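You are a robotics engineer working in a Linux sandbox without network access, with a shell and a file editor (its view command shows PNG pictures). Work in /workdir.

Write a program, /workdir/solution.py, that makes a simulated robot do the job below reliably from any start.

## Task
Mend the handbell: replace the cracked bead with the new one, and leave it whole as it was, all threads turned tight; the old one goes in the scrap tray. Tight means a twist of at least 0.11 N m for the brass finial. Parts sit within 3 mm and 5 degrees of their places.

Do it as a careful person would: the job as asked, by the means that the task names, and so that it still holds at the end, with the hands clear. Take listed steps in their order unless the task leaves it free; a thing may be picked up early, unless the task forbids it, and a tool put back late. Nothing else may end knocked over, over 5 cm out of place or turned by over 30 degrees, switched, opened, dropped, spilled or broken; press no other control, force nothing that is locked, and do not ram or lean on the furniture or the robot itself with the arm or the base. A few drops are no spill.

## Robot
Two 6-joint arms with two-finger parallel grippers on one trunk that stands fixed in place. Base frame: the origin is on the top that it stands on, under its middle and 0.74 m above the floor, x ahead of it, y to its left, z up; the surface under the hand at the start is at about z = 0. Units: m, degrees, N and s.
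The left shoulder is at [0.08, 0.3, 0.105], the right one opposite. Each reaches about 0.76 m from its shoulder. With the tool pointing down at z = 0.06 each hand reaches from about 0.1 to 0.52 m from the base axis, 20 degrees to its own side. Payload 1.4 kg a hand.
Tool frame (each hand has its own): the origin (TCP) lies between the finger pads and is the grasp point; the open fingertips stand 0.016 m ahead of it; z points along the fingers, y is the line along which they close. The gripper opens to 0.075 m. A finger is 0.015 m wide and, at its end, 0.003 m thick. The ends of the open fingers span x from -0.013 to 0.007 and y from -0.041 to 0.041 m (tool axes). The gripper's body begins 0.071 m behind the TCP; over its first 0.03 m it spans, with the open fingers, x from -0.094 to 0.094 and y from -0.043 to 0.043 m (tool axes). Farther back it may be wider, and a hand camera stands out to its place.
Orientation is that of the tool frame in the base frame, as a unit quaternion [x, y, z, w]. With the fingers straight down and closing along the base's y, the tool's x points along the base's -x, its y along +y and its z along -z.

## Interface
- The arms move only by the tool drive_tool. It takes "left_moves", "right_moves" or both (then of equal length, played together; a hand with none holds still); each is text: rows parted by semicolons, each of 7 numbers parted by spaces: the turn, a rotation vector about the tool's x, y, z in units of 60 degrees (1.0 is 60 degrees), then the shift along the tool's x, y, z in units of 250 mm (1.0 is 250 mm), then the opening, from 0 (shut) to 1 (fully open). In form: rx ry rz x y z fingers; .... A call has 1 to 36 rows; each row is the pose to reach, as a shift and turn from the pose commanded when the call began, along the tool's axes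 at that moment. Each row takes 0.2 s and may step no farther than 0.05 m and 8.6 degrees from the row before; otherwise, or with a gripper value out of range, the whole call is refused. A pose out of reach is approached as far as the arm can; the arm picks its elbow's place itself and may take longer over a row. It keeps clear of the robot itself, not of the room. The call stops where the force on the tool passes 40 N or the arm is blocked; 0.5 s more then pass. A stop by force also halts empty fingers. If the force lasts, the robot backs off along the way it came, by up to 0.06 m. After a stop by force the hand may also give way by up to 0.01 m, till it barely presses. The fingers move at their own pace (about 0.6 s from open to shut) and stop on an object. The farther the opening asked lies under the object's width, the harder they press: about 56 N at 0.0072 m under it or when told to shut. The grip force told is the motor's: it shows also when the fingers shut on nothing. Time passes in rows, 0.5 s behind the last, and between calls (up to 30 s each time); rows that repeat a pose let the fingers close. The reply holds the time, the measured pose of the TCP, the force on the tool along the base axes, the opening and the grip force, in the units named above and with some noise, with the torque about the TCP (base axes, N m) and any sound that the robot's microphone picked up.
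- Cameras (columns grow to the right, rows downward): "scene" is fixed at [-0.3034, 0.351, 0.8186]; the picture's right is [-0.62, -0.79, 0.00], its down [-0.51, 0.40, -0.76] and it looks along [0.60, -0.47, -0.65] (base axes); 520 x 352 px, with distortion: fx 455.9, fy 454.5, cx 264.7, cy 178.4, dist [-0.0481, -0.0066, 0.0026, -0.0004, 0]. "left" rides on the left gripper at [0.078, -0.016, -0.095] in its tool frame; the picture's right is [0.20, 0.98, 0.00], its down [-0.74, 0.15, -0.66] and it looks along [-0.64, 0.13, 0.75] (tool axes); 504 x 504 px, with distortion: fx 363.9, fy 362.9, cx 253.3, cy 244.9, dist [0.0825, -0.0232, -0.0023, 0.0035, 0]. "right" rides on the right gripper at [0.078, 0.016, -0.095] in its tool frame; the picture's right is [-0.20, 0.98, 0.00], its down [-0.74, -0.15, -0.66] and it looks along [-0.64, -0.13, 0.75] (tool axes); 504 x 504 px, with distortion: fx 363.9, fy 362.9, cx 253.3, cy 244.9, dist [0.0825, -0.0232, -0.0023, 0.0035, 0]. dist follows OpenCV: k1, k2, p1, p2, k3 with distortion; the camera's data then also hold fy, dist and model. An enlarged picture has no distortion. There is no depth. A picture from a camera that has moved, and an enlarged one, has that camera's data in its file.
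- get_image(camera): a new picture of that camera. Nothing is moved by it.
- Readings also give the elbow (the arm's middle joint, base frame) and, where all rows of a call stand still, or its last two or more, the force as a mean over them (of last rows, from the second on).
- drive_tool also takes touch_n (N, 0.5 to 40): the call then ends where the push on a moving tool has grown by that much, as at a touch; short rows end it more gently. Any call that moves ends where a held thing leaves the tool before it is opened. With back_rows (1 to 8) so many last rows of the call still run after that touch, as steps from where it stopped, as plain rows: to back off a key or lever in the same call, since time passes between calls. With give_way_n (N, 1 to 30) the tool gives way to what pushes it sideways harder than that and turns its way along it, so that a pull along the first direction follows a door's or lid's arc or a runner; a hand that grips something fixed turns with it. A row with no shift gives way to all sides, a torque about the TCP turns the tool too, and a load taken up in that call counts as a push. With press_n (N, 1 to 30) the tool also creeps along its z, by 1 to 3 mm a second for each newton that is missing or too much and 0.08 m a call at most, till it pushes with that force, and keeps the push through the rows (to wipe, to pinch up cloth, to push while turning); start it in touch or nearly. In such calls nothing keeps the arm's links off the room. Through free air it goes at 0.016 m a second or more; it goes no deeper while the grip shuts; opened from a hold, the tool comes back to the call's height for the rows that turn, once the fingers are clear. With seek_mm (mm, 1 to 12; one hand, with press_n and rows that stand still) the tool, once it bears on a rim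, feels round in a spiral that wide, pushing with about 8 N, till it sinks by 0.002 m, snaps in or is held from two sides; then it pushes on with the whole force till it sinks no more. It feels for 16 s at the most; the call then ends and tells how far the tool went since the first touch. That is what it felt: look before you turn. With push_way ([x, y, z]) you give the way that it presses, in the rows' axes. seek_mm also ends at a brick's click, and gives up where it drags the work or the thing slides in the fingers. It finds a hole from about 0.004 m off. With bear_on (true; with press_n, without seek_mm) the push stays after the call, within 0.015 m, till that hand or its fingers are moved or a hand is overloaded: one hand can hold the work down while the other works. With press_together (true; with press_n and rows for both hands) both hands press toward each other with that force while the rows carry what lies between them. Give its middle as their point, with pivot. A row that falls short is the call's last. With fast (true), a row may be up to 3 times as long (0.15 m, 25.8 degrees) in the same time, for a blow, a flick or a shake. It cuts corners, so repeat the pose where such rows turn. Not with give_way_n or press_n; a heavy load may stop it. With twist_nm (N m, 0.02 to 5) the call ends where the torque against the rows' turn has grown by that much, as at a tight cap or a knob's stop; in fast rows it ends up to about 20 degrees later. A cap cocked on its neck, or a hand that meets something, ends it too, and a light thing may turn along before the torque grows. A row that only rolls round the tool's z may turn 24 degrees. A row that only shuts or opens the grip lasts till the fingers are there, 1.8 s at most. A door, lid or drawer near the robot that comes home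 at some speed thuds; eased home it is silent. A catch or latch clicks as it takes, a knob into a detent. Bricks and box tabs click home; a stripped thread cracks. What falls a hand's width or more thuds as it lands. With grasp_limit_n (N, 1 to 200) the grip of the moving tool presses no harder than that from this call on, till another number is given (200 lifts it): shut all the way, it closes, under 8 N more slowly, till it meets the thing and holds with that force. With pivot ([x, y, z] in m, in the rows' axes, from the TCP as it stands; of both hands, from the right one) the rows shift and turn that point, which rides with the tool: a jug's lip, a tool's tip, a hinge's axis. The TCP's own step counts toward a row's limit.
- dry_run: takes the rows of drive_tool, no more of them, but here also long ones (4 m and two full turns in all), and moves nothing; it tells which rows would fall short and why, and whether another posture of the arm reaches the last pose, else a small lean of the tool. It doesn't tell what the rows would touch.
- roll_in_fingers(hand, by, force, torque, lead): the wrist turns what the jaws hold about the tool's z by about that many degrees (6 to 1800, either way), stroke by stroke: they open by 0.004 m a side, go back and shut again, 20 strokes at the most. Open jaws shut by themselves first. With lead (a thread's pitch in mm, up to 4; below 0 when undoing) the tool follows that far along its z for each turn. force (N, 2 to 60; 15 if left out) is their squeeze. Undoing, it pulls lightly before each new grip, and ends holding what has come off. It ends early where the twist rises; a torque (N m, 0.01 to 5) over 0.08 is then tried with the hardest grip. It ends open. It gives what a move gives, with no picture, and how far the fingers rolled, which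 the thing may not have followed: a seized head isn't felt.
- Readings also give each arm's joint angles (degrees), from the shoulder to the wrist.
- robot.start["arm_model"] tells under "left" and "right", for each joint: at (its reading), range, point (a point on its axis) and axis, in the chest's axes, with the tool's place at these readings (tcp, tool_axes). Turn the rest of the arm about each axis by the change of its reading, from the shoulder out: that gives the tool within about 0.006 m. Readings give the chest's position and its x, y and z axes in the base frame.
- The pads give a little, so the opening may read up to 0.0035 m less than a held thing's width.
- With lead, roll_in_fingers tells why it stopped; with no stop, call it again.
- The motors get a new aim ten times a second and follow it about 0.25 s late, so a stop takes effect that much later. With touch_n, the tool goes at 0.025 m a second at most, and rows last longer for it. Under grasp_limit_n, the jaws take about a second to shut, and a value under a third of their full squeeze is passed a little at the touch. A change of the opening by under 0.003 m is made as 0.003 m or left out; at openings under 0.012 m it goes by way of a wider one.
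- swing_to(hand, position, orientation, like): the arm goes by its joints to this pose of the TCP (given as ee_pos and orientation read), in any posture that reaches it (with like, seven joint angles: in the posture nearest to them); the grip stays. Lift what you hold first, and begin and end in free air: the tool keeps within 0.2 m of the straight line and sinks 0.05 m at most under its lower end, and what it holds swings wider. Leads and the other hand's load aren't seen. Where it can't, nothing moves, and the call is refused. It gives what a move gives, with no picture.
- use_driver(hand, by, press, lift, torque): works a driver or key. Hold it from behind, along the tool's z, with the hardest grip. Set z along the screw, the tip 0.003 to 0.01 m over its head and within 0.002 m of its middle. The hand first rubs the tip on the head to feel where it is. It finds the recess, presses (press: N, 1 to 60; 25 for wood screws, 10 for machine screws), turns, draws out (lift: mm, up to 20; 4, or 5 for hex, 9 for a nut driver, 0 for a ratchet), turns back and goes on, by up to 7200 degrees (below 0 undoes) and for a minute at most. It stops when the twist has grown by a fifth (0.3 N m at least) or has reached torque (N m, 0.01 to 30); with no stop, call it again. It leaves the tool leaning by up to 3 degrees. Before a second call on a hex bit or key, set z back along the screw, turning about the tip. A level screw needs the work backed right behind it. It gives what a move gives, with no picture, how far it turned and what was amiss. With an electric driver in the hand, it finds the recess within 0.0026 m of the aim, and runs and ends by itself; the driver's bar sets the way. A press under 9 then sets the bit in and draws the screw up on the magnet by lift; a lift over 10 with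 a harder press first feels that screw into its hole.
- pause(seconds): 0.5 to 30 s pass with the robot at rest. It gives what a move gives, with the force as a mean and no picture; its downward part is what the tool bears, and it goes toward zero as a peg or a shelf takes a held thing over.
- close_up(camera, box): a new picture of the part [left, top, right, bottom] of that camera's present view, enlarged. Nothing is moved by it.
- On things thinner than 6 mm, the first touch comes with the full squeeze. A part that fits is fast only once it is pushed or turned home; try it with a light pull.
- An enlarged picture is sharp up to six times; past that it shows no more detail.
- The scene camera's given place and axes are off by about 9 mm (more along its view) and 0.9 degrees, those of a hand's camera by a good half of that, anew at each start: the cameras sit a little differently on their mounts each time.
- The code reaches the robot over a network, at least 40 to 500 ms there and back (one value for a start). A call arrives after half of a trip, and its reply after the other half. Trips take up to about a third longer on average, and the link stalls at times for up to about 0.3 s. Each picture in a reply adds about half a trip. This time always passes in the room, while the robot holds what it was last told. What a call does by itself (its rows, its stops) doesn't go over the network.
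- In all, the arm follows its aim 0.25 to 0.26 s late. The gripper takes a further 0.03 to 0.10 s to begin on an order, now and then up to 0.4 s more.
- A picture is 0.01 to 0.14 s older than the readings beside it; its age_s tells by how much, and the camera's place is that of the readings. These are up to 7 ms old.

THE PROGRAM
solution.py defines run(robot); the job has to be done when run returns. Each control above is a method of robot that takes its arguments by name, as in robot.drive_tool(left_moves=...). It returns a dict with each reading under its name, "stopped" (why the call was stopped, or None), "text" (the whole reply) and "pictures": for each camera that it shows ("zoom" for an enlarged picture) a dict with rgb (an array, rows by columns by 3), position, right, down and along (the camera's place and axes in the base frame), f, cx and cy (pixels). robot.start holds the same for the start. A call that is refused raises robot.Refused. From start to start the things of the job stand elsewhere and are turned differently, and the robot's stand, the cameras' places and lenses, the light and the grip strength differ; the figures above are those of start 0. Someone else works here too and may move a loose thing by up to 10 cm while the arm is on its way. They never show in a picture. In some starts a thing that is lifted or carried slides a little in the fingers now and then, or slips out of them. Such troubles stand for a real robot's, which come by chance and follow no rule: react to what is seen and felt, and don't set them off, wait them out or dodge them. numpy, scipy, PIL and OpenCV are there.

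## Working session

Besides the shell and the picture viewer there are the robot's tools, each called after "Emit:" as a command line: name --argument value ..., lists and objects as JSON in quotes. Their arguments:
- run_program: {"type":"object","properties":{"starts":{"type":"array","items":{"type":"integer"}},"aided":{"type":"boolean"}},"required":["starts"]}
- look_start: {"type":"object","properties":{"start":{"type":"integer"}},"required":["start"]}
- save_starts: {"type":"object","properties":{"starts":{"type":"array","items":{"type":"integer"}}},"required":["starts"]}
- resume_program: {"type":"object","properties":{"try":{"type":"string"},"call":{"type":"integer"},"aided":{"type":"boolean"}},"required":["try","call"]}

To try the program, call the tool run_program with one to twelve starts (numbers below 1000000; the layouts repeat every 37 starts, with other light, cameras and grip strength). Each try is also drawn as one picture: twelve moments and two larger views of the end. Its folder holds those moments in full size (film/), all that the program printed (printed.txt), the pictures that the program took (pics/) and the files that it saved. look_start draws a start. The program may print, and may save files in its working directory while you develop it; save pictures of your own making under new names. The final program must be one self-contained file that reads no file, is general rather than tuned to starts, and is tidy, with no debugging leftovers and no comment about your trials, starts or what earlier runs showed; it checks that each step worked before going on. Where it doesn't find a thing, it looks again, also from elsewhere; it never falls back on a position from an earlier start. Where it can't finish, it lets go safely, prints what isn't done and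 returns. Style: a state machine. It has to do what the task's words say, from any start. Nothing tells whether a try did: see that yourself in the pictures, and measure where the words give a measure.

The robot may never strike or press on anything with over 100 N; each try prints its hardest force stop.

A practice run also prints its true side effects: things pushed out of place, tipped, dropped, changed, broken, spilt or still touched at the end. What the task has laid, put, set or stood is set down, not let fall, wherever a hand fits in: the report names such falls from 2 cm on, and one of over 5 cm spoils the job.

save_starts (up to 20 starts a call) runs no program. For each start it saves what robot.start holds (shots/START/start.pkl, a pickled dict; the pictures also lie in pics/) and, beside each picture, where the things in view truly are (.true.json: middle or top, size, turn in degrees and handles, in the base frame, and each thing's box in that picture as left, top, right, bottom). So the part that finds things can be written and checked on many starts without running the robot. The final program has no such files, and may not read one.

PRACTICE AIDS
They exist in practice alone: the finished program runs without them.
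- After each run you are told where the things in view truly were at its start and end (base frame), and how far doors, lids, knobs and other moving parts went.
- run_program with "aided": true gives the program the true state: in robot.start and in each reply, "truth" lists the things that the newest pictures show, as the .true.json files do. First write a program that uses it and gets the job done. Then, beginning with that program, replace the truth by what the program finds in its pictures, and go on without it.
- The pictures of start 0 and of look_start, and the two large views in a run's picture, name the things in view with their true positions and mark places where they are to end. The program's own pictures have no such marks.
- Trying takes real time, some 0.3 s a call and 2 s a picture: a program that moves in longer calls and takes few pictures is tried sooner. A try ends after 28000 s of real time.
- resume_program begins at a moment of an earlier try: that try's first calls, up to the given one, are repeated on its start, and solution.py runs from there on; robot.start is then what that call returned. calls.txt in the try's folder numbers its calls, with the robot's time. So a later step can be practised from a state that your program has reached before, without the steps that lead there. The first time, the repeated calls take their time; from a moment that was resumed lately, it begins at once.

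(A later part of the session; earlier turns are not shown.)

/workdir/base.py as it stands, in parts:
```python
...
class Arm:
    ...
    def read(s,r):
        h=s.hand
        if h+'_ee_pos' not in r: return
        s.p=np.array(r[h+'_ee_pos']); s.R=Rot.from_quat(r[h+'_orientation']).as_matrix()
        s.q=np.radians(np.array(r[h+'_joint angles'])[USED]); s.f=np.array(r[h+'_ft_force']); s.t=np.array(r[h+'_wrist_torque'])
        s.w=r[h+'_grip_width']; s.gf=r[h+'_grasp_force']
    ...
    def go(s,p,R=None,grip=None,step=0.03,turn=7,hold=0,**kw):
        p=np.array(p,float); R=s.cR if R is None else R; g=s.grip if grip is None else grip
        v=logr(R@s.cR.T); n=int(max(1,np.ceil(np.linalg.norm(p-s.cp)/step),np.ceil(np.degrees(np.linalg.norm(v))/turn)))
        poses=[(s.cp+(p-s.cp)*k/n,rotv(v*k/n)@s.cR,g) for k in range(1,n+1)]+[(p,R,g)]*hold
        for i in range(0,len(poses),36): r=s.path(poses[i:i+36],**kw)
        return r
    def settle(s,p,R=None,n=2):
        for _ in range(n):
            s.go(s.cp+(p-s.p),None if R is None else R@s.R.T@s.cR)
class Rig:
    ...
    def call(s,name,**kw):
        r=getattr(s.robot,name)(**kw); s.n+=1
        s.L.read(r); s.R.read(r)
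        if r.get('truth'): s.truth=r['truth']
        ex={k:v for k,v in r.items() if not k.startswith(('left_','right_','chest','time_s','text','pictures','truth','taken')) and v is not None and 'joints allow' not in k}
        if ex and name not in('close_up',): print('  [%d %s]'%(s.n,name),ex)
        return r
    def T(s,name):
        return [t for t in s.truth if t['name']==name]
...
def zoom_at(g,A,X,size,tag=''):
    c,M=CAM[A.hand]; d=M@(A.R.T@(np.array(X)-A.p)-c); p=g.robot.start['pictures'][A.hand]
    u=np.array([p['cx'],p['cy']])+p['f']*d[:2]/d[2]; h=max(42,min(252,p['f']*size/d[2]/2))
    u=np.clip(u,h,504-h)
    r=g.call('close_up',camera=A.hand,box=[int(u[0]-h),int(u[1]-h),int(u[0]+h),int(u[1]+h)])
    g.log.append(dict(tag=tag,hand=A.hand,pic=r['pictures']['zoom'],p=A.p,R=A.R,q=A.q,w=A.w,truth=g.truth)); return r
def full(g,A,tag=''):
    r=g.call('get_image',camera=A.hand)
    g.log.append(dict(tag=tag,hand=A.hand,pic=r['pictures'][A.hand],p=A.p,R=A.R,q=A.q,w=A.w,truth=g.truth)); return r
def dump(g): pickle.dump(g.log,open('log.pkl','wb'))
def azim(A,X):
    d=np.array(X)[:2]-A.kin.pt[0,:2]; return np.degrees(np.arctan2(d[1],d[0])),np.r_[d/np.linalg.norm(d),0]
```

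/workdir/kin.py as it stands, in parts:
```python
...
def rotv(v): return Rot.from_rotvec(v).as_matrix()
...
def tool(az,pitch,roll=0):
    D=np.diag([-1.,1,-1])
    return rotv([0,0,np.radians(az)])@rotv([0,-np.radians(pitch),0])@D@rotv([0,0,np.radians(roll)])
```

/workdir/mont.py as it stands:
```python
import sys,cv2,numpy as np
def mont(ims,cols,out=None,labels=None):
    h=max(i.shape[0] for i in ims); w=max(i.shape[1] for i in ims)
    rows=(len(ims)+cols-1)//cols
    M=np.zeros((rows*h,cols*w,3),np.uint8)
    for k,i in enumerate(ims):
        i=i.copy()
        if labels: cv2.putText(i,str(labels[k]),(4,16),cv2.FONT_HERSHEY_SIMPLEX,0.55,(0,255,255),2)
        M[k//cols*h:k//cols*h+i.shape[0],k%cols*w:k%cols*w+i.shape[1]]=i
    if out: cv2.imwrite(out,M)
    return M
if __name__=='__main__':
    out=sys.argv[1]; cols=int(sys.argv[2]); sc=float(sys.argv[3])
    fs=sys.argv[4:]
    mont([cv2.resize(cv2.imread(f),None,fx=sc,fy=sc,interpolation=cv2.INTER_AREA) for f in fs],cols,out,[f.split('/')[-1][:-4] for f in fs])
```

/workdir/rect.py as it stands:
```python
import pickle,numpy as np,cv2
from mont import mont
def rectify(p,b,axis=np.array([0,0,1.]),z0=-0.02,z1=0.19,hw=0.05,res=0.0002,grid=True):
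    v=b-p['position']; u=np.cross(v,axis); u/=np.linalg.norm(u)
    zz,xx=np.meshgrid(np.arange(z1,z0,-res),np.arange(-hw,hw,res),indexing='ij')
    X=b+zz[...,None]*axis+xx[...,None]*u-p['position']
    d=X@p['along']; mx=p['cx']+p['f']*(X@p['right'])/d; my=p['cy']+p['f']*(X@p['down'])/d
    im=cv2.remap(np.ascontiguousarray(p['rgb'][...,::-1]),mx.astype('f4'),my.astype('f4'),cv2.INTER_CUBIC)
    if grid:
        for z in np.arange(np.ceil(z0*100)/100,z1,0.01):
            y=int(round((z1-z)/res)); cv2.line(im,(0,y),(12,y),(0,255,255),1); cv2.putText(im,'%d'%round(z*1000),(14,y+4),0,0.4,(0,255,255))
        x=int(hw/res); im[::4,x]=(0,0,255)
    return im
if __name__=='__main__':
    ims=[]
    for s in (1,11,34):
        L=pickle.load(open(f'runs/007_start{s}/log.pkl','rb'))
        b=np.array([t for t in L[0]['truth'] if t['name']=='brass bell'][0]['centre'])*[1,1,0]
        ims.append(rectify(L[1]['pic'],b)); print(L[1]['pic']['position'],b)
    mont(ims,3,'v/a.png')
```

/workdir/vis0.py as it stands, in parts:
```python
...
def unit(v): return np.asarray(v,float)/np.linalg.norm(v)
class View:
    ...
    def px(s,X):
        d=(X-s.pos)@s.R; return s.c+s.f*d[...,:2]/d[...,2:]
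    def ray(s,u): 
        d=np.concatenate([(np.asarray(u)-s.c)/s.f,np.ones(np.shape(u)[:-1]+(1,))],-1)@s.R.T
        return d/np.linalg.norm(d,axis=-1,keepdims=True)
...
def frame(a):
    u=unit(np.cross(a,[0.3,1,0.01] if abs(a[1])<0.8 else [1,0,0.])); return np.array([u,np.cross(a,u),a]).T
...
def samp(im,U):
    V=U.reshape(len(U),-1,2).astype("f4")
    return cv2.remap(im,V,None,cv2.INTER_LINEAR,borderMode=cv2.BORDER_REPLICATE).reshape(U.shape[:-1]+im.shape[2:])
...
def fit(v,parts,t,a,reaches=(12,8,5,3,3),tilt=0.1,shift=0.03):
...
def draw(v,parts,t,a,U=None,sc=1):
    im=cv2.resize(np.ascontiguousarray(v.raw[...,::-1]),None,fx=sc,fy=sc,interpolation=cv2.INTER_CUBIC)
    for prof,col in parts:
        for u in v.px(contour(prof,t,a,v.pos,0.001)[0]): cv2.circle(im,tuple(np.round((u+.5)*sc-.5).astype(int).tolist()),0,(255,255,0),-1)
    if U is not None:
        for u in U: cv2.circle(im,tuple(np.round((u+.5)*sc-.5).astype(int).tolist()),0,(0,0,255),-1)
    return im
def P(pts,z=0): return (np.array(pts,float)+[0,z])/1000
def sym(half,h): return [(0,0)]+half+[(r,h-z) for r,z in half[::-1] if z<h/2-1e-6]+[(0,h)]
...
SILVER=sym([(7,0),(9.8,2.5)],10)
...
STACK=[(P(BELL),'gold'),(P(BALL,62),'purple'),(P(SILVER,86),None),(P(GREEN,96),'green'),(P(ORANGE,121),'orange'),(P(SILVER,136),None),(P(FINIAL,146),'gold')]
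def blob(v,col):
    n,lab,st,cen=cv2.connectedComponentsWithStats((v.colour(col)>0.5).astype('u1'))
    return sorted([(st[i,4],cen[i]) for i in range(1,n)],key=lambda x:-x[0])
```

View /workdir/v/a.png

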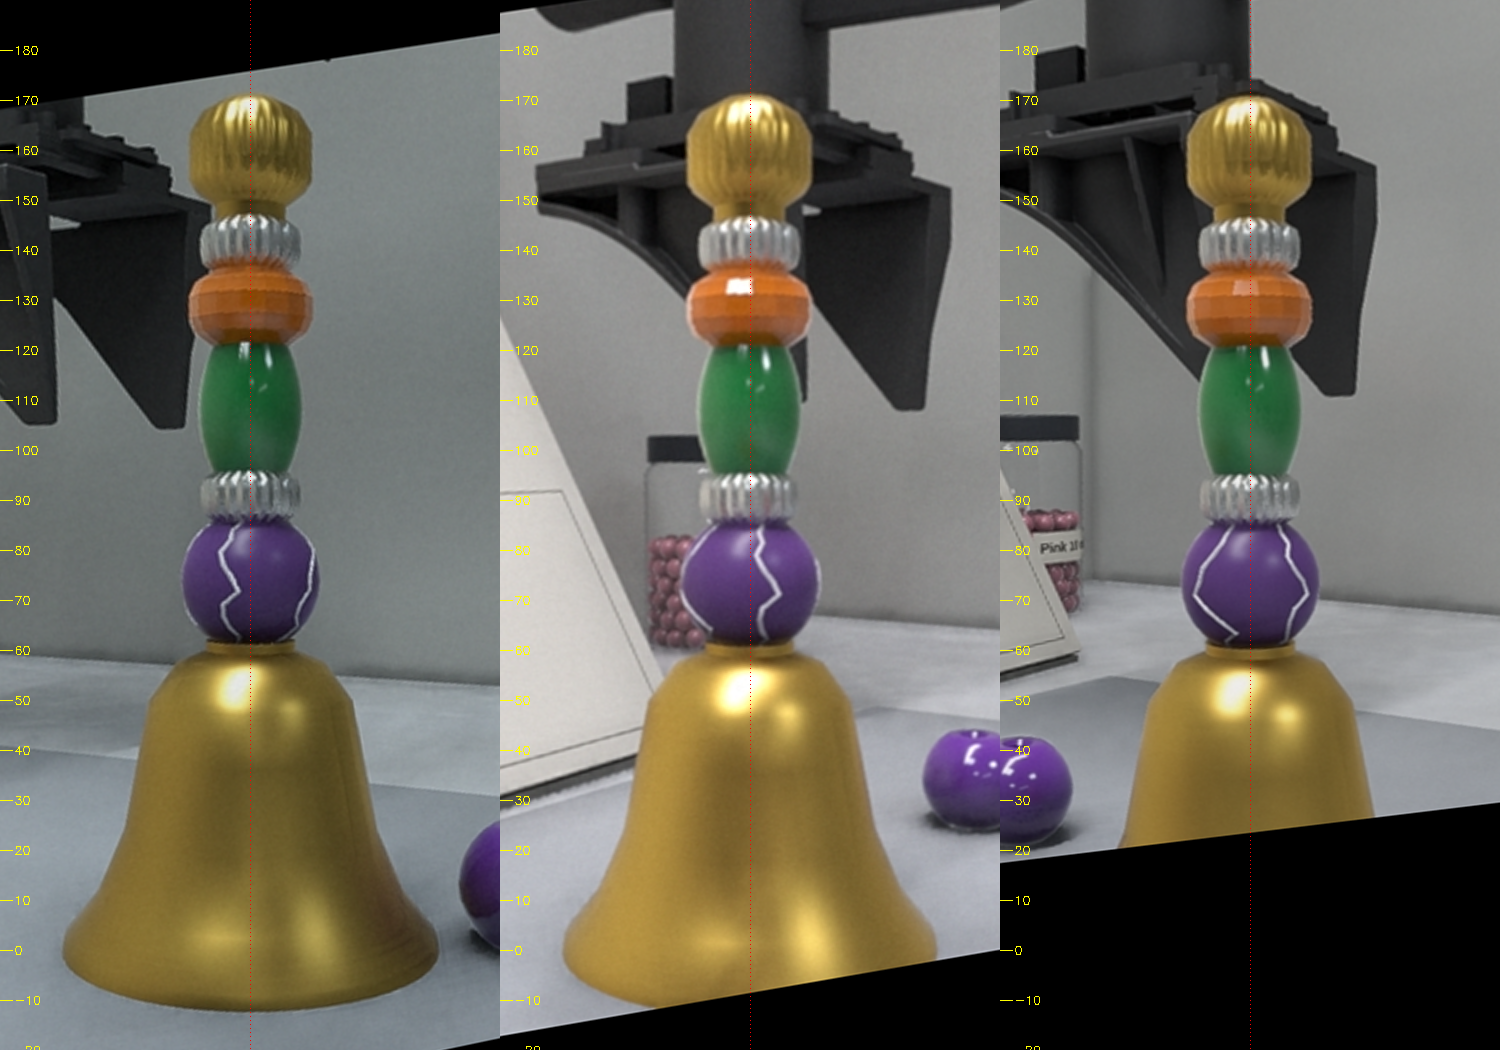

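```bash
cd /workdir; cat > t2.py <<'E'
from kin import *
exec(open('vis0.py').read())
import pickle
from mont import mont
from rect import rectify
np.set_printoptions(precision=2,suppress=True,linewidth=200)
def build(x):
    bell=[(0,0),(x[0],0),(x[1],x[2]),(x[3],x[4]),(x[5],x[6]),(x[7],x[8]),(x[9],x[10]),(x[11],x[12]),(x[13],x[14]),(x[13],62),(0,62)]
    ball=sym([(x[15],0),(x[16],2),(x[17],4),(x[18],6),(x[19],9),(x[20],12)],24)
    green=sym([(x[21],0),(x[22],4),(x[23],8),(x[24],12.5)],25)
    orange=sym([(x[25],0),(x[26],2),(x[27],4.5),(x[28],7.5)],15)
    fin=[(0,0),(x[29],0),(x[29],x[30]),(x[31],x[32]),(x[31],x[33]),(x[34],x[35]),(x[36],x[37]),(0,24)]
    return [(P(bell),'gold'),(P(ball,62),'purple'),(P(SILVER,86),None),(P(green,96),'green'),(P(orange,121),'orange'),(P(SILVER,136),None),(P(fin,146),'gold')]
x0=np.array([37.3,35.5,4.5,29.5,13,25,24,22.2,38,20.2,50,15.5,56.5,8.5,60, 6.5,9.2,11,12.1,13.1,13.4, 6.8,8.5,9.5,9.8, 7,10,11.7,12.1, 7,3.3,12,7,17,10,21,5,23.4])
x=x0.copy(); V=[]
for s in (1,11,34):
    L=pickle.load(open(f'runs/007_start{s}/log.pkl','rb'))
    b=np.array([t for t in L[0]['truth'] if t['name']=='brass bell'][0]['centre'])*[1,1,0]
    for k,l in enumerate(L):
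        if k in (5,11,12,13): continue
        v=View(l['pic']); bl=blob(v,'green')
        if k in (2,3,4): V.append([v,f['t'],f['a'],s,k]); continue
        g=b+0.108*Z; t=v.pos+v.ray(bl[0][1])*np.linalg.norm(g-v.pos)-0.108*Z
        f=fit(v,build(x),t,Z,(20,15,12,8,5,3,3)); V.append([v,f['t'],f['a'],s,k])
for it in range(5):
    S=build(x); dS=[build(x+d) for d in np.eye(len(x))*0.01]
    H=np.eye(len(x))*4; g=4*(x0-x); es=[]
    for w in V:
        v=w[0]; f=fit(v,S,w[1],w[2],(8,5,3) if it==0 else (3,3),tilt=0.1 if w[4] not in (2,3,4) else 0.004); w[1],w[2]=f['t'],f['a']
        X,n,M=f['X'],f['n'],f['M']; Y=X-f['t']; a=f['a']; er=Y-np.outer(Y@a,a); er/=np.linalg.norm(er,axis=1)[:,None]+1e-9
        m=((v.px(X+1e-5*M)-v.px(X))*n).sum(1)/1e-5
        F=frame(a); Jp=np.c_[M,(np.cross(F[:,0],Y)*M).sum(1),(np.cross(F[:,1],Y)*M).sum(1)]*m[:,None]
        Jx=np.zeros((len(X),len(x)))
        for i in np.unique(f['idx']):
            sel=np.where(f['idx']==i)[0]; pr=S[i][0]; sg=np.diff(pr,axis=0); d=f['rz'][sel,None]-pr[None,:-1]
            u=np.clip((d*sg).sum(2)/(sg*sg).sum(1),0,1); k=np.linalg.norm(d-u[...,None]*sg,axis=2).argmin(1); u=u[np.arange(len(k)),k][:,None]
            for j in range(len(x)):
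                dp=(dS[j][i][0]-pr)/0.01; dd=dp[k]*(1-u)+dp[k+1]*u
                Jx[sel,j]=(dd[:,0]*(er[sel]*M[sel]).sum(1)+dd[:,1]*(M[sel]@a))*m[sel]
        e=f['e']; W=1/(1+(e/0.8)**2)**2; es.append(np.abs(e))
        A=Jp.T@(W[:,None]*Jp)+np.eye(5)*1e-3; B=Jp.T@(W[:,None]*Jx); K=np.linalg.solve(A,B)
        H+=Jx.T@(W[:,None]*Jx)-B.T@K; g+=-(Jx.T@(W*e))+K.T@(Jp.T@(W*e))
    x=x+np.linalg.solve(H,g); print(np.median(np.concatenate(es)))
for p,c in build(x): print(c,[tuple(q) for q in (p*1000).round(1).tolist()])
for w in V: print(w[3],w[4],np.degrees(w[2][:2]),(w[1]+0.1*w[2])*1000)
ims=[draw(w[0],build(x),w[1],w[2],sc=1) for w in V if w[4] in (2,3,4)]
mont(ims,3,'v/a.png')
E
python t2.py
```

```text
0.2816289838774907
0.22449776088770068
0.2099810692624371
0.2019011881796256
0.2032171647795037
gold [(0.0, 0.0), (37.6, 0.0), (34.7, 4.1), (29.5, 12.7), (25.1, 23.6), (22.4, 38.0), (20.3, 49.5), (15.3, 56.6), (8.7, 59.9), (8.7, 62.0), (0.0, 62.0)]
purple [(0.0, 62.0), (6.7, 62.0), (9.3, 64.0), (11.0, 66.0), (12.3, 68.0), (13.3, 71.0), (13.6, 74.0), (13.3, 77.0), (12.3, 80.0), (11.0, 82.0), (9.3, 84.0), (6.7, 86.0), (0.0, 86.0)]
None [(0.0, 86.0), (7.0, 86.0), (9.8, 88.5), (9.8, 93.5), (7.0, 96.0), (0.0, 96.0)]
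green [(0.0, 96.0), (6.8, 96.0), (8.5, 100.0), (9.4, 104.0), (9.7, 108.5), (9.4, 113.0), (8.5, 117.0), (6.8, 121.0), (0.0, 121.0)]
orange [(0.0, 121.0), (6.6, 121.0), (9.9, 123.0), (11.7, 125.5), (12.0, 128.5), (11.7, 131.5), (9.9, 134.0), (6.6, 136.0), (0.0, 136.0)]
None [(0.0, 136.0), (7.0, 136.0), (9.8, 138.5), (9.8, 143.5), (7.0, 146.0), (0.0, 146.0)]
gold [(0.0, 146.0), (7.0, 146.0), (7.0, 148.6), (12.2, 153.4), (12.2, 162.8), (9.9, 166.7), (5.0, 169.7), (0.0, 170.0)]
1 0 [-0.34  1.72] [ 253.73 -154.95  119.06]
1 1 [-0.24  1.58] [ 253.75 -154.59  119.33]
1 2 [-0.31  1.55] [ 252.96 -152.91  119.94]
1 3 [-0.09  1.16] [ 253.04 -152.96  119.58]
1 4 [-0.15  1.15] [ 253.72 -154.05  119.45]
1 6 [0.62 1.33] [ 255.44 -158.7   115.34]
1 7 [1.1  1.63] [ 256.46 -159.04  108.84]
1 8 [0.34 1.99] [ 257.28 -154.56  114.47]
1 9 [0.35 1.88] [ 251.48 -158.55  116.97]
1 10 [ 2.13 -0.87] [ 253.98 -133.88  102.98]
1 14 [ 1.43 -0.73] [ 253.39 -136.63  101.16]
1 15 [ 1.73 -1.15] [ 254.86 -136.72  103.68]
1 16 [ 1.7  -1.23] [ 255.8  -138.12  104.09]
1 17 [ 1.95 -1.56] [ 254.85 -134.53  104.19]
1 18 [ 2.23 -1.56] [ 255.66 -134.8   104.24]
11 0 [0.81 1.26] [ 314.78 -109.87   99.32]
11 1 [0.86 1.17] [ 314.64 -109.38   99.6 ]
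11 2 [1.24 0.6 ] [ 314.55 -109.07   99.93]
11 3 [1.41 0.41] [ 314.91 -109.59   99.71]
11 4 [1.43 0.46] [ 314.43 -108.84   99.66]
11 6 [ 1.84 -0.6 ] [ 314.9  -112.26   95.93]
11 7 [ 1.77 -0.76] [ 313.83 -109.88   92.51]
11 8 [0.51 1.38] [ 312.85 -108.68   97.51]
11 9 [1.16 0.36] [ 314.1  -110.74   96.18]
11 10 [-0.41  0.28] [324.   -87.44 102.52]
11 14 [-1.21 -0.2 ] [321.72 -88.59 107.45]
11 15 [-0.72 -0.08] [321.06 -87.99 102.65]
11 16 [-0.7   0.01] [319.29 -87.96 102.83]
11 17 [-0.44  0.01] [321.82 -88.13  96.65]
11 18 [-0.34 -0.11] [319.5  -89.54  94.13]
34 0 [ 4.81 -1.28] [ 321.84 -133.26   69.86]
34 1 [ 5.2  -1.82] [ 322.15 -133.38   70.08]
34 2 [ 5.66 -2.41] [ 321.66 -132.47   70.64]
34 3 [ 5.63 -2.46] [ 322.91 -134.15   70.14]
34 4 [ 5.63 -2.46] [ 320.34 -130.45   69.76]
34 6 [ 5.48 -3.02] [ 317.69 -124.84   73.87]
34 7 [ 4.72 -3.15] [ 315.02 -121.77   85.08]
34 8 [ 5.07 -2.51] [ 321.94 -132.94   81.68]
34 9 [ 5.23 -3.19] [ 323.29 -126.07   68.2 ]
34 10 [-1.47 -1.61] [ 309.1  -136.07  104.88]
34 14 [-1.78 -2.97] [ 306.02 -135.5   107.77]
34 15 [-1.62 -1.79] [ 304.4  -136.81  104.81]
34 16 [-1.23 -1.39] [ 302.84 -138.66  104.87]
34 17 [-2.37 -0.49] [ 306.01 -138.25  102.29]
34 18 [-2.56  0.22] [ 304.74 -139.76  100.86]
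```

View /workdir/v/a.png

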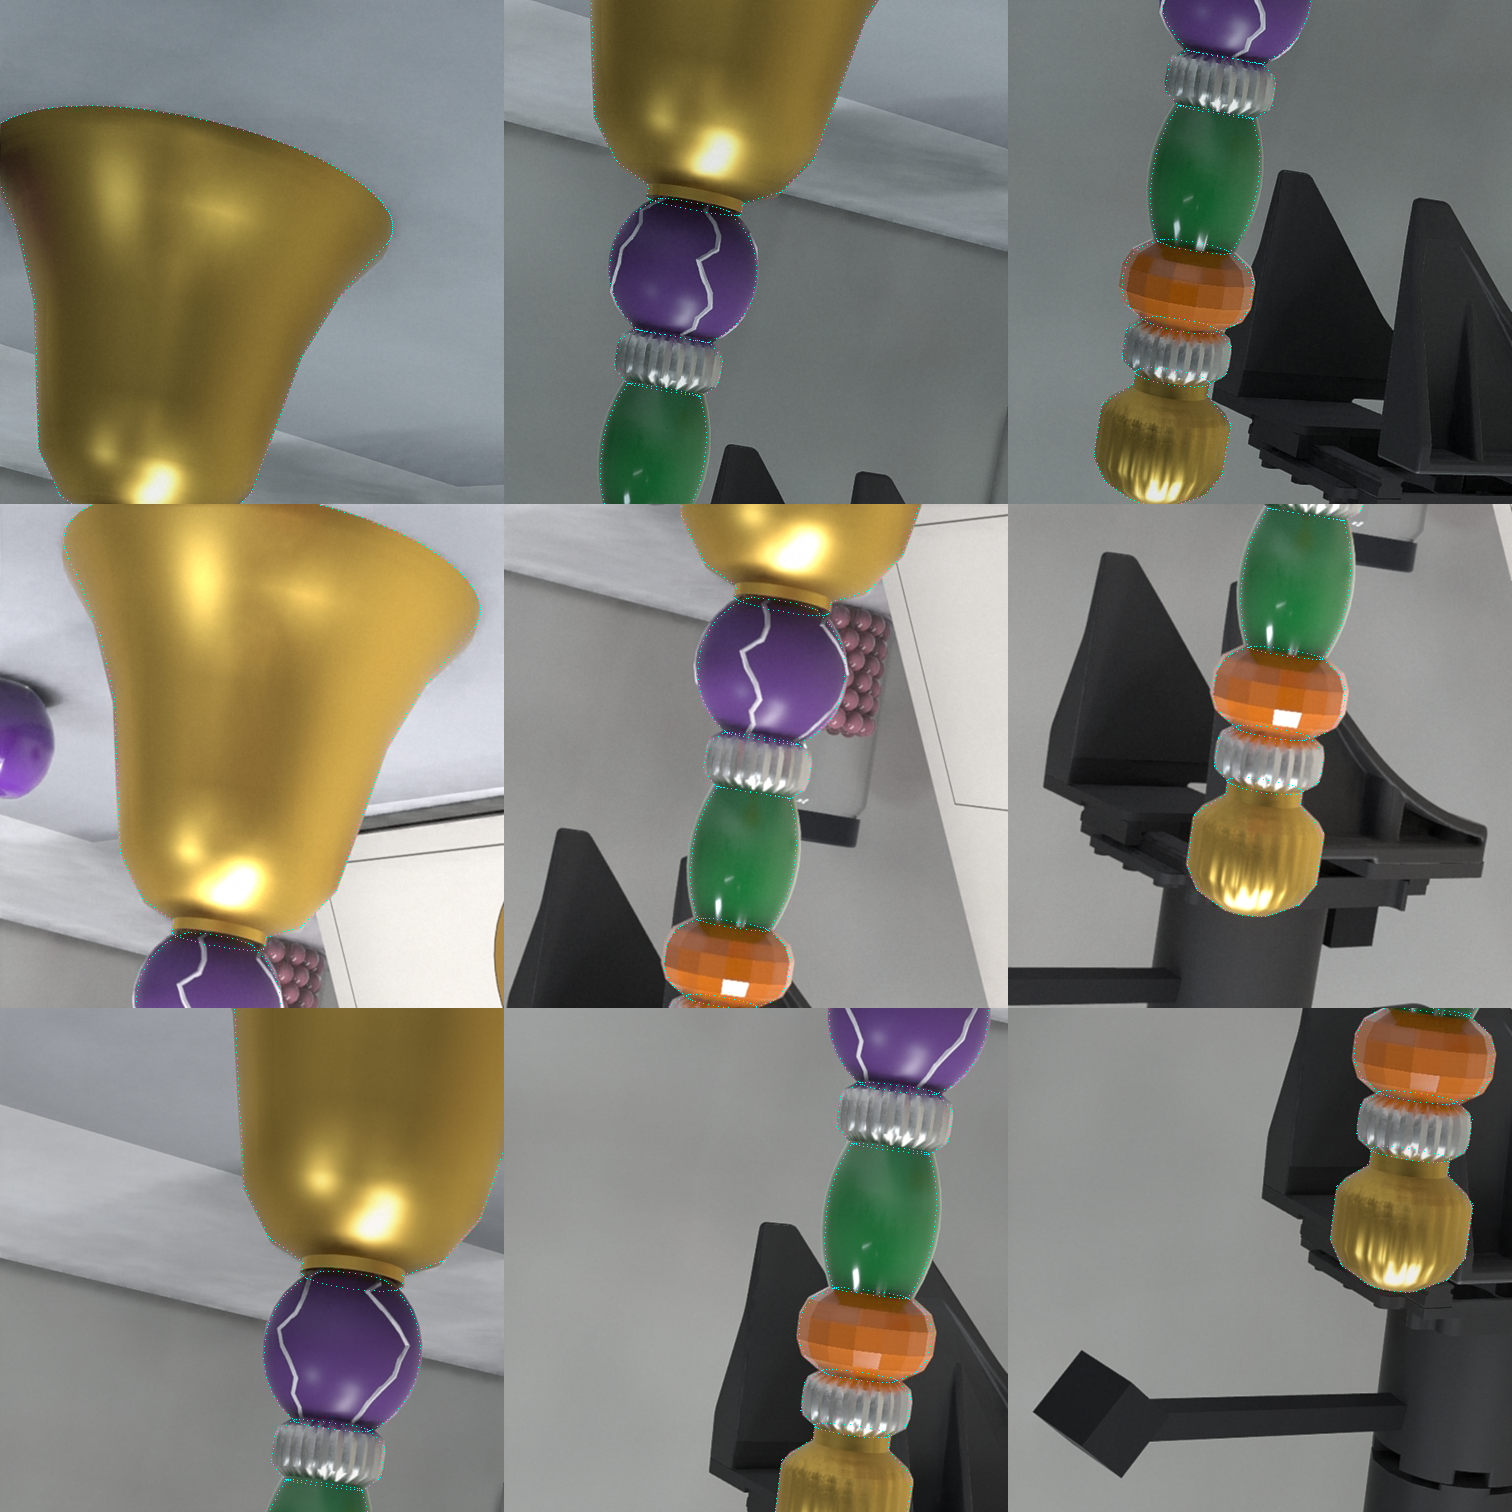

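```bash
cd /workdir; python - <<'E'
s=open('vis0.py').read()
import re
s=re.sub(r'BELL=.*\n','BELL=[(0,0),(37.6,0),(34.7,4.1),(29.5,12.7),(25.1,23.6),(22.4,38),(20.3,49.5),(15.3,56.6),(8.7,59.9),(8.7,62),(0,62)]\n',s,1)
s=re.sub(r'BALL=.*\n','BALL=sym([(6.7,0),(9.3,2),(11,4),(12.3,6),(13.3,9),(13.6,12)],24)\n',s,1)
s=re.sub(r'GREEN=.*\n','GREEN=sym([(6.8,0),(8.5,4),(9.4,8),(9.7,12.5)],25)\n',s,1)
s=re.sub(r'ORANGE=.*\n','ORANGE=sym([(6.6,0),(9.9,2),(11.7,4.5),(12,7.5)],15)\n',s,1)
s=re.sub(r'FINIAL=.*\n','FINIAL=[(0,0),(7,0),(7,2.6),(12.2,7.4),(12.2,16.8),(9.9,20.7),(5,23.7),(0,24)]\n',s,1)
open('vis0.py','w').write(s)
E
cat > e3.py <<'E'
def run(robot):
    g=Rig(robot); A=g.R; B=g.L
    A.go([0.3,-0.3,0.16],tool(0,0)); A.go([0.28,-0.24,0.15],tool(0,0),hold=3)
    def tips(tag):
        r=g.call('close_up',camera='right',box=[120,90,400,370]); g.log.append(dict(tag=tag,pic=r['pictures']['zoom'],w=A.w,p=A.p,R=A.R))
    tips('open')
    for y in (-1,1): zoom_at(g,A,A.p+A.R@[0.004,y*0.0375,0.012],0.03,'tip')
    B.go([0.33,0.28,0.2],tool(-5,35)); B.go([0.26,-0.05,0.2],tool(-60,60,0)); B.go([0.275,-0.12,0.17],tool(-85,60,0),hold=3)
    full(g,B); zoom_at(g,B,A.p+0.03*Z,0.15,'side'); zoom_at(g,B,A.p,0.07,'side')
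    A.go(A.cp,grip=0.33,hold=4); tips('third'); zoom_at(g,B,A.p,0.07,'side')
    A.go(A.cp,tool(0,0,90),hold=3);  zoom_at(g,B,A.p+0.03*Z,0.15,'side90'); zoom_at(g,B,A.p,0.07,'side90')
    A.go(A.cp,tool(0,0,-90),hold=3); zoom_at(g,B,A.p,0.07,'side-90')
    A.go(A.cp,grip=0,hold=4); zoom_at(g,B,A.p,0.07,'side-90');tips('shut')
    dump(g)
E
cat kin.py base.py vis0.py e3.py > solution.py
```

```text
<stdin>:3: DeprecationWarning: 'count' is passed as positional argument
<stdin>:4: DeprecationWarning: 'count' is passed as positional argument
<stdin>:5: DeprecationWarning: 'count' is passed as positional argument
<stdin>:6: DeprecationWarning: 'count' is passed as positional argument
<stdin>:7: DeprecationWarning: 'count' is passed as positional argument
```

Emit:
run_program --starts '[22]' --aided true

```text
start 22: the program ran to its end; ended at 25 s after 22 calls; force stops 0; side effects: none; picture: runs/008_start22/film.png
truly, at the start (base frame, m): brass bell middle [0.124, -0.084, 0.077], turned -47.0 degrees; new bead middle [0.221, -0.116, 0.012], turned -90.0 degrees; green barrel bead middle [0.124, -0.084, 0.108], turned -47.0 degrees; orange faceted bead middle [0.124, -0.084, 0.128], turned -47.0 degrees; brass finial middle [0.124, -0.084, 0.158], turned -47.0 degrees; cracked bead middle [0.124, -0.084, 0.074], turned -47.0 degrees; scrap top [0.381, -0.071, 0.004], turned -95.0 degrees; teal stone middle [0.37, 0.345, 0.009], turned -90.0 degrees; white stone middle [0.305, 0.345, 0.007], turned -90.0 degrees; blue stone middle [0.37, 0.405, 0.008], turned -90.0 degrees; red stone middle [0.305, 0.405, 0.009], turned -90.0 degrees; red stone middle [0.24, 0.345, 0.009], turned -90.0 degrees; white stone middle [0.24, 0.405, 0.007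], turned -90.0 degrees; scrap tray middle [0.381, -0.071, 0.012], turned -95.0 degrees; leaflet middle [0.587, -0.035, 0.133], turned -89.0 degrees; pink bead stock jar middle [0.63, -0.51, 0.054], turned -81.0 degrees
truly, at the end (base frame, m): brass bell middle [0.124, -0.084, 0.077], turned -47.0 degrees; new bead middle [0.221, -0.116, 0.012], turned -90.0 degrees; green barrel bead middle [0.124, -0.084, 0.108], turned -47.0 degrees; orange faceted bead middle [0.124, -0.084, 0.128], turned -47.0 degrees; brass finial middle [0.124, -0.084, 0.158], turned -47.0 degrees; cracked bead middle [0.124, -0.084, 0.074], turned -47.0 degrees; scrap top [0.381, -0.071, 0.004], turned -95.0 degrees; scrap tray middle [0.381, -0.071, 0.012], turned -95.0 degrees; leaflet middle [0.587, -0.035, 0.133], turned -89.0 degrees
```

```bash
cd /workdir; d=$(ls -d runs/* | tail -1); python mont.py v/a.png 4 1 $(ls $d/pics/*.png | grep -v /000)
```

```text
(no output)
```

View /workdir/v/a.png

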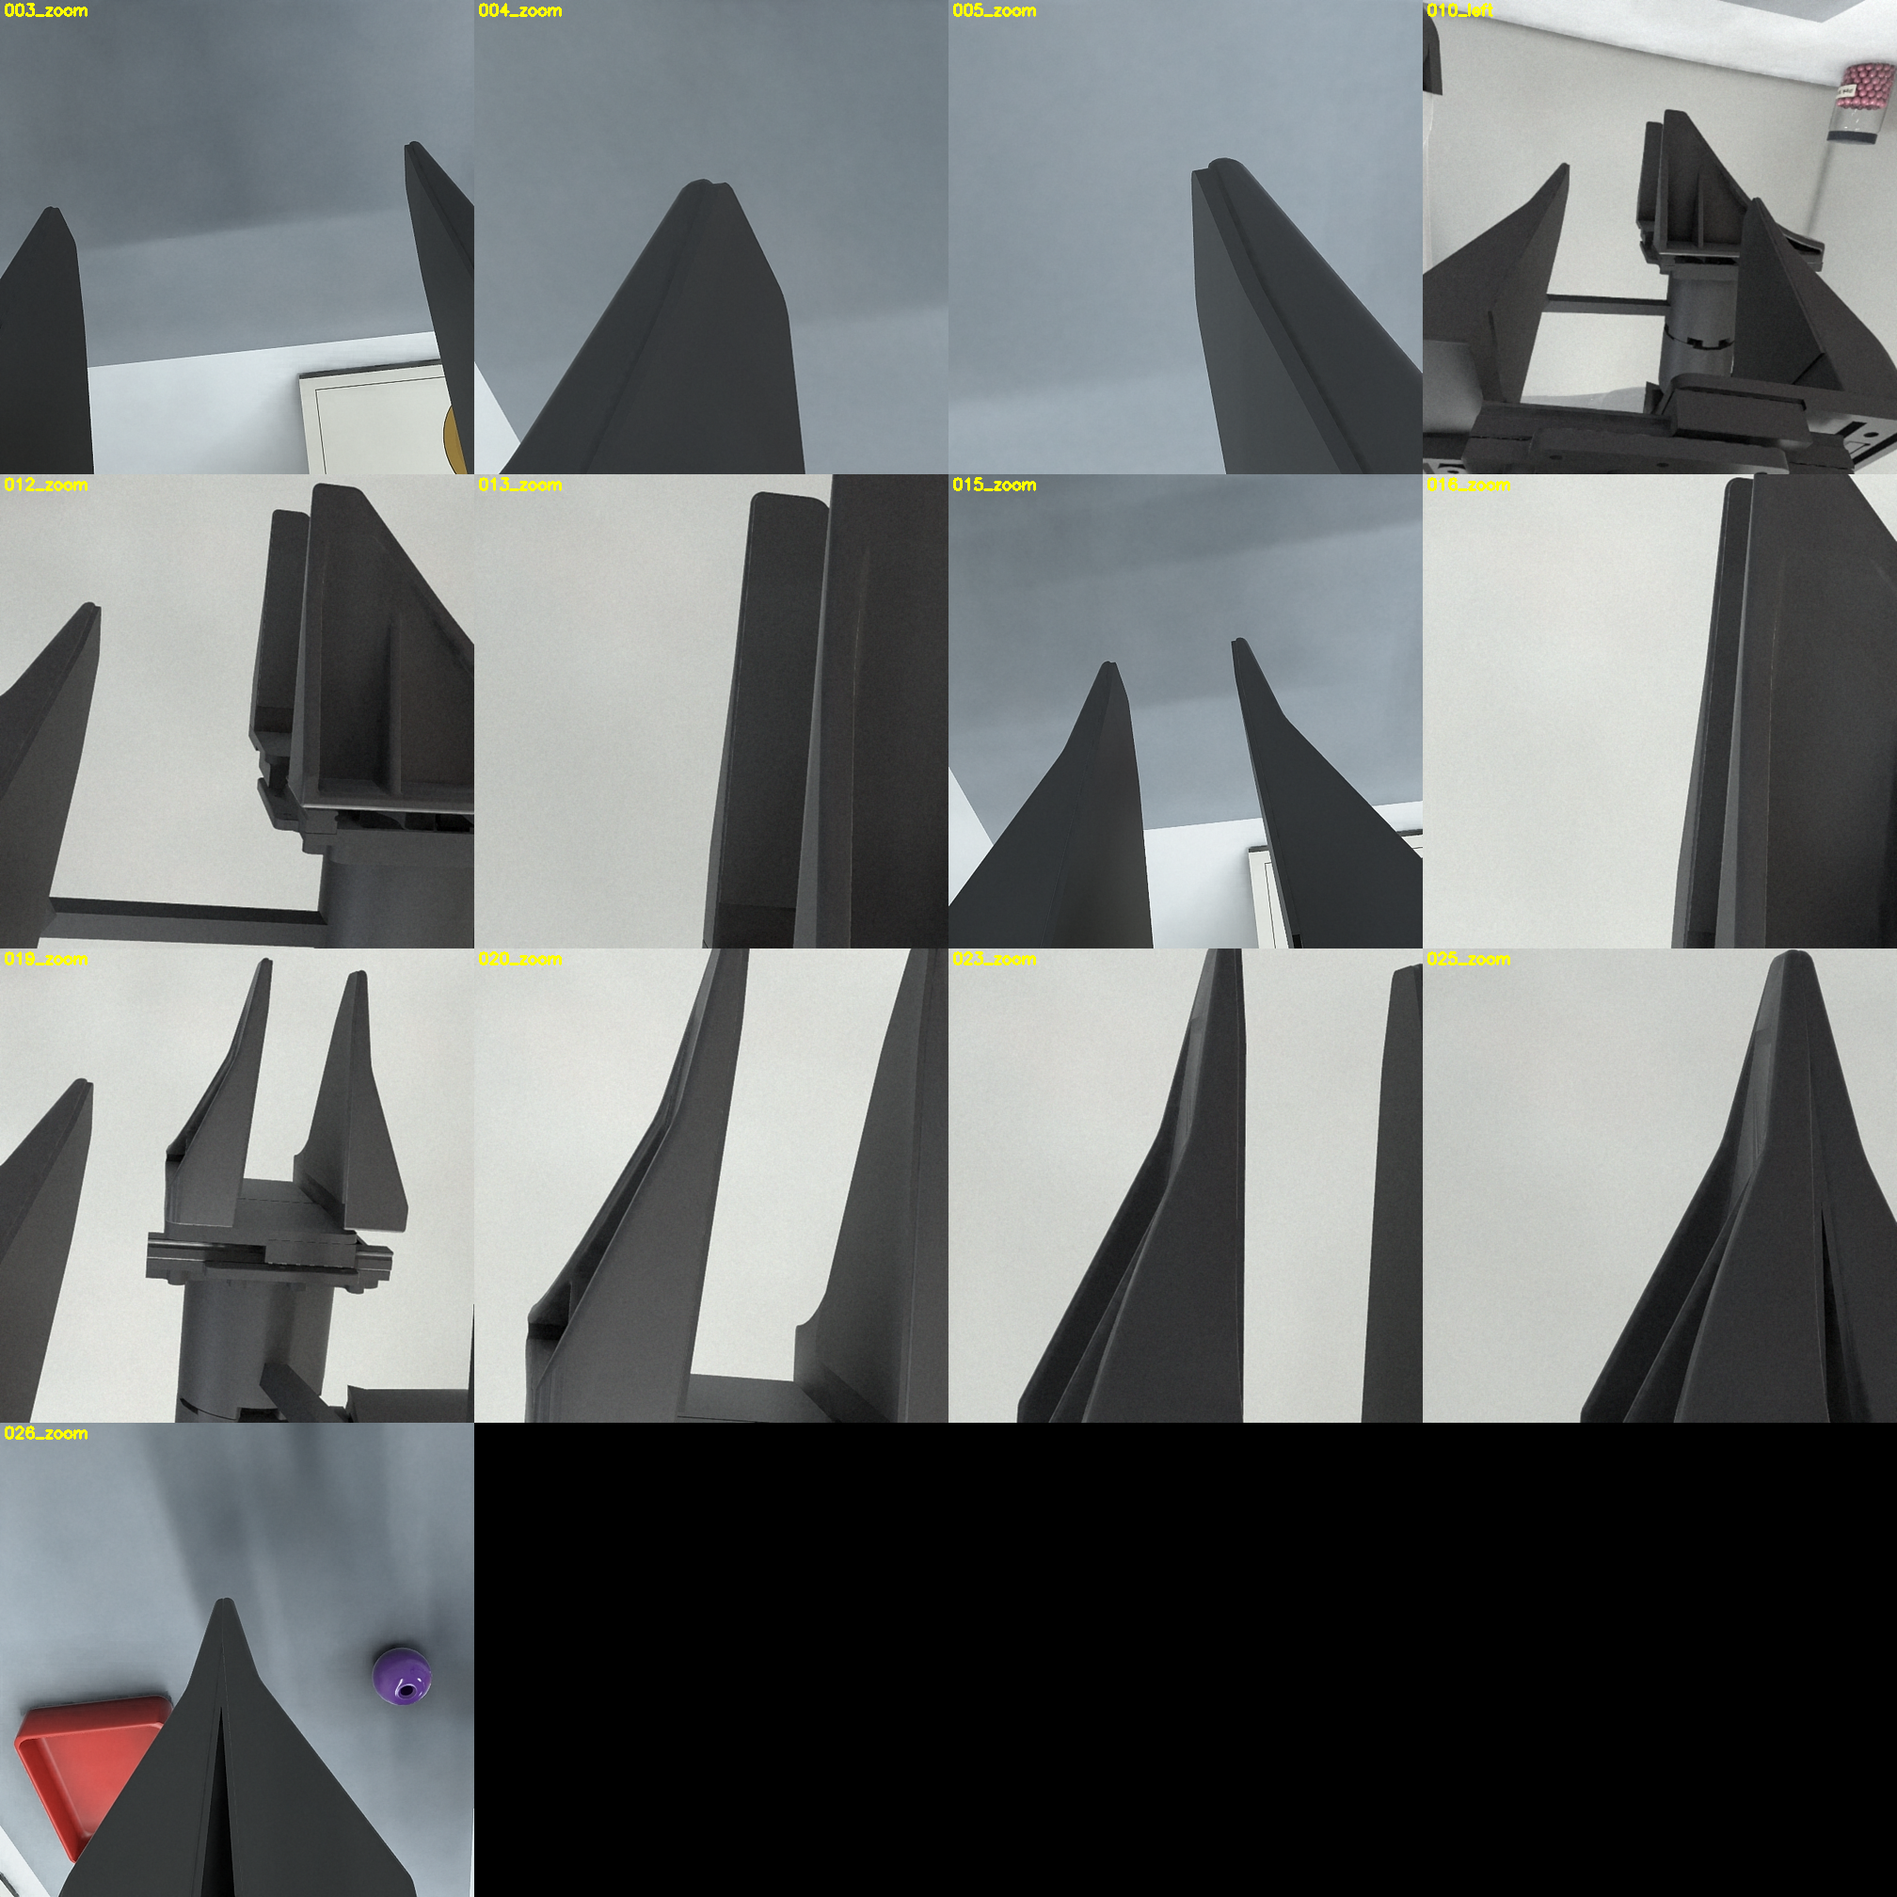

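```bash
cd /workdir; cat > t3.py <<'E'
from kin import *
exec(open('vis0.py').read())
import pickle
from mont import mont
np.set_printoptions(precision=2,suppress=True,linewidth=200)
def tip_px(v,X0,y):
    up=unit(np.cross(y,X0-v.pos)); 
    res=0.0001; n=140
    if v.px(X0+0.001*up)[1]>v.px(X0)[1]: up=-up
    b,a=np.meshgrid(np.arange(n,-n,-1)*res,np.arange(-n,n)*res,indexing='ij')
    U=v.px(X0+a[...,None]*y+b[...,None]*up); g=samp(v.im.mean(2),U)
    dark=np.percentile(g[-30:],15); bg=np.percentile(g[:n],50)
    m=(g<dark+0.35*(bg-dark)).astype('u1'); m=cv2.morphologyEx(m,cv2.MORPH_OPEN,np.ones((7,7),'u1'))
    k,lab,st,c=cv2.connectedComponentsWithStats(m)
    i=np.bincount(lab[-1],minlength=k)[1:].argmax()+1
    top=st[i,1]
    if top<6: return None,g
    row=np.where(lab[top+12]==i)[0]
    return U[top,int(row.mean())],g
out={'left':[],'right':[]}; ims=[]
for s in range(37):
    st=pickle.load(open(f'shots/{s}/start.pkl','rb'))
    for h in out:
        v=View(st['pictures'][h]); p=np.array(st[h+'_ee_pos']); R=Rot.from_quat(st[h+'_orientation']).as_matrix(); w=st[h+'_grip_width']
        r=[]
        for sg in (-1,1):
            u,g=tip_px(v,p+R@[0.004,sg*(w/2+0.001),0.016],R[:,1])
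            if s<6: ims.append(cv2.cvtColor(np.clip(g,0,255).astype('u1'),cv2.COLOR_GRAY2BGR))
            if u is not None: r.append(v.ray(u)@R)
        if len(r)<2: continue
        l=np.linalg.lstsq(np.c_[-r[0],r[1]],[0,w+0.002,0],rcond=None)[0]
        c=(v.pos-p)@R; m=c+(r[0]*l[0]+r[1]*l[1])/2
        out[h].append(np.r_[m*1000,(r[1]*l[1]-r[0]*l[0])*1000,c*1000])
for h in out:
    o=np.array(out[h]); print(h,len(o),np.median(o,0),o.std(0)); print(o[:12])
mont(ims,8,'v/a.png')
E
python t3.py
```

```text
left 34 [  7.8   -0.59  13.52   0.    77.     0.    77.93 -16.07 -94.85] [4.44 3.08 4.66 0.34 0.07 0.23 0.33 0.32 0.13]
[[  8.7   -4.4    9.56   0.55  77.09   0.37  78.04 -16.2  -94.63]
 [  1.99  -0.97  16.54   0.42  77.     0.29  78.27 -16.03 -94.8 ]
 [ 16.88  -0.2    6.5   -0.23  77.    -0.14  77.86 -16.67 -94.87]
 [  9.67  -3.36  13.02  -0.16  77.    -0.1   77.66 -16.02 -94.61]
 [  6.66  -0.47  13.52   0.08  77.     0.05  78.37 -15.94 -94.93]
 [  7.18  -3.64  15.85   0.5   77.     0.32  77.88 -16.73 -94.89]
 [  9.76  -3.92  10.44   0.32  77.1    0.21  78.24 -15.52 -94.86]
 [  2.08  -5.22  13.69   0.33  77.     0.23  77.6  -16.38 -94.64]
 [  4.59   5.56  13.95  -0.25  77.1   -0.16  77.17 -16.04 -94.79]
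 [  9.04  -2.01  13.15  -0.    77.    -0.    78.44 -15.98 -94.9 ]
 [  6.62  -2.03  22.04  -0.35  77.    -0.21  78.43 -16.19 -94.84]
 [ 10.46   2.6   10.9    0.    77.     0.    77.99 -16.62 -94.92]]
right 35 [  9.2    0.5   15.15  -0.16  77.    -0.1   78.17  16.35 -93.75] [5.51 4.32 7.89 4.22 0.87 2.56 1.43 1.49 0.78]
[[ -0.15   6.    37.03  -9.74  75.36  -6.04  79.56  15.01 -94.06]
 [ 10.41  -0.39  12.66   6.96  76.12   4.31  78.72  17.85 -93.9 ]
 [  3.01 -10.12  18.48  -0.76  76.99  -0.51  77.86  14.11 -93.89]
 [ 11.06  -1.07  11.42  -0.32  77.    -0.2   75.96  15.45 -93.66]
 [  3.56   7.45  30.27  -9.22  75.43  -5.79  79.27  18.34 -93.24]
 [  7.61  -0.5   16.4   -0.41  77.    -0.27  79.17  15.01 -94.02]
 [ 12.76   0.5   14.74  -0.    77.1    0.    77.29  17.53 -94.08]
 [ 14.84  -1.21   9.51  -0.31  77.    -0.19  78.71  13.95 -93.39]
 [  0.23 -10.66  24.79   8.78  75.7    5.36  76.76  14.33 -94.  ]
 [ 12.34  -2.13  11.1    0.55  76.89   0.35  80.08  16.02 -93.75]
 [ 10.44   2.64  10.96  -0.32  77.    -0.2   77.8   17.62 -93.94]
 [  5.96   1.61  20.59  15.74  72.39   9.27  78.17  18.68 -93.48]]
```

```bash
cd /workdir; cat > help0.py <<'E'
def tip_px(v,X0,y):
    up=unit(np.cross(y,X0-v.pos)); res=0.0001; n=140
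    if v.px(X0+0.001*up)[1]>v.px(X0)[1]: up=-up
    b,a=np.meshgrid(np.arange(n,-n,-1)*res,np.arange(-n,n)*res,indexing='ij')
    U=v.px(X0+a[...,None]*y+b[...,None]*up); g=samp(v.im.mean(2),U)
    dark=np.percentile(g[-30:],15); bg=np.percentile(g[:n],50)
    m=(g<dark+0.4*(bg-dark)).astype('u1'); m=cv2.morphologyEx(m,cv2.MORPH_OPEN,np.ones((5,5),'u1'))
    k,lab,st,c=cv2.connectedComponentsWithStats(m)
    i=np.bincount(lab[-1],minlength=k)[1:].argmax()+1; top=st[i,1]
    if top<6: return None
    return U[top,int(np.where(lab[top+12]==i)[0].mean())]
def calib(g,A):
    g.call('pause',seconds=0.5)
    r=g.call('close_up',camera=A.hand,box=[100,60,420,380]); v=View(r['pictures']['zoom']); p,R,w=A.p,A.R,A.w
    g.log.append(dict(tag='tips',hand=A.hand,pic=r['pictures']['zoom'],p=A.p,R=A.R,q=A.q,w=A.w,truth=g.truth))
    r=[v.ray(tip_px(v,p+R@[0.006,sg*(w/2+0.001),0.0155],R[:,1]))@R for sg in (-1,1)]
    l=np.linalg.lstsq(np.c_[-r[0],r[1]],[0,w+0.0024,0],rcond=None)[0]
    c=(v.pos-p)@R; m=c+(r[0]*l[0]+r[1]*l[1])/2; A.dc=np.array([0.006,0,0.0155])-m
    print(A.hand,'cam',c,'dc',A.dc,r[1]*l[1]-r[0]*l[0])
def see(g,A,tag=''):
    v=View(full(g,A,tag)['pictures'][A.hand]); v.pos=v.pos+A.R@A.dc; return v
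def findbell(g,A,b,a=Z,parts=STACK,first=True):
    v=see(g,A,'bell')
    if first:
        u=v.px(b+0.108*a); bl=[x for x in blob(v,'green') if x[0]>200]; c=min(bl,key=lambda x:np.linalg.norm(x[1]-u))[1]
        b=v.pos+v.ray(c)*np.linalg.norm(b+0.108*a-v.pos)-0.108*a
    f=fit(v,parts,b,a,(20,15,12,8,5,3,3)); print('bell',A.hand,f['t'],f['a'],f['good']); return f['t'],f['a']
def align(a): 
    return rotv(np.cross(Z,a))
def tr(g,*names):
    print('   ',' | '.join('%s %s yaw %s tilt %s'%(t['name'],t['centre'],t['yaw'],t['tilt']) for n in names for t in g.T(n)))
E
cat > e4.py <<'E'
def run(robot):
    g=Rig(robot); A=g.R; B=g.L
    b=np.array(g.T('brass bell')[0]['centre'])*[1,1,0]; az,e=azim(A,b)
    A.go([0.26,-0.28,0.16],tool(0,0),hold=2); calib(g,A)
    A.go(b-0.06*e+0.16*Z,tool(az,3),hold=2); g.call('pause',seconds=0.5)
    t,a=findbell(g,A,b)
    R=align(a)@tool(az,0)
    A.go(t+0.162*a-0.03*e,R); A.go(t+0.162*a,R,grip=0.6); A.settle(t+0.162*a,R); g.call('pause',seconds=0.5)
    t,a=findbell(g,A,t,a,first=False); print('finial in tool',A.R.T@(t+0.158*a-A.p),A.R.T@a,np.degrees(A.q))
    A.settle(t+0.162*a,R)
    A.go(A.cp,grip=0,hold=6,grasp_limit_n=20); print(A.w,A.gf,A.f,A.t); tr(g,'brass bell','brass finial')
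    full(g,A); tr(g,'brass bell','brass finial')
    for k in range(3):
        A.go(A.cp,A.cR@rotv([0,0,-0.25])); print(A.w,A.gf,A.f,A.t); tr(g,'brass bell','brass finial')
    full(g,A); tr(g,'brass bell','brass finial')
    A.go(A.cp+0.005*a,hold=2); print(A.w,A.gf,A.f,A.t); full(g,A); tr(g,'brass bell','brass finial')
    dump(g)
E
cat kin.py base.py vis0.py help0.py e4.py > solution.py
```

```text
(no output)
```

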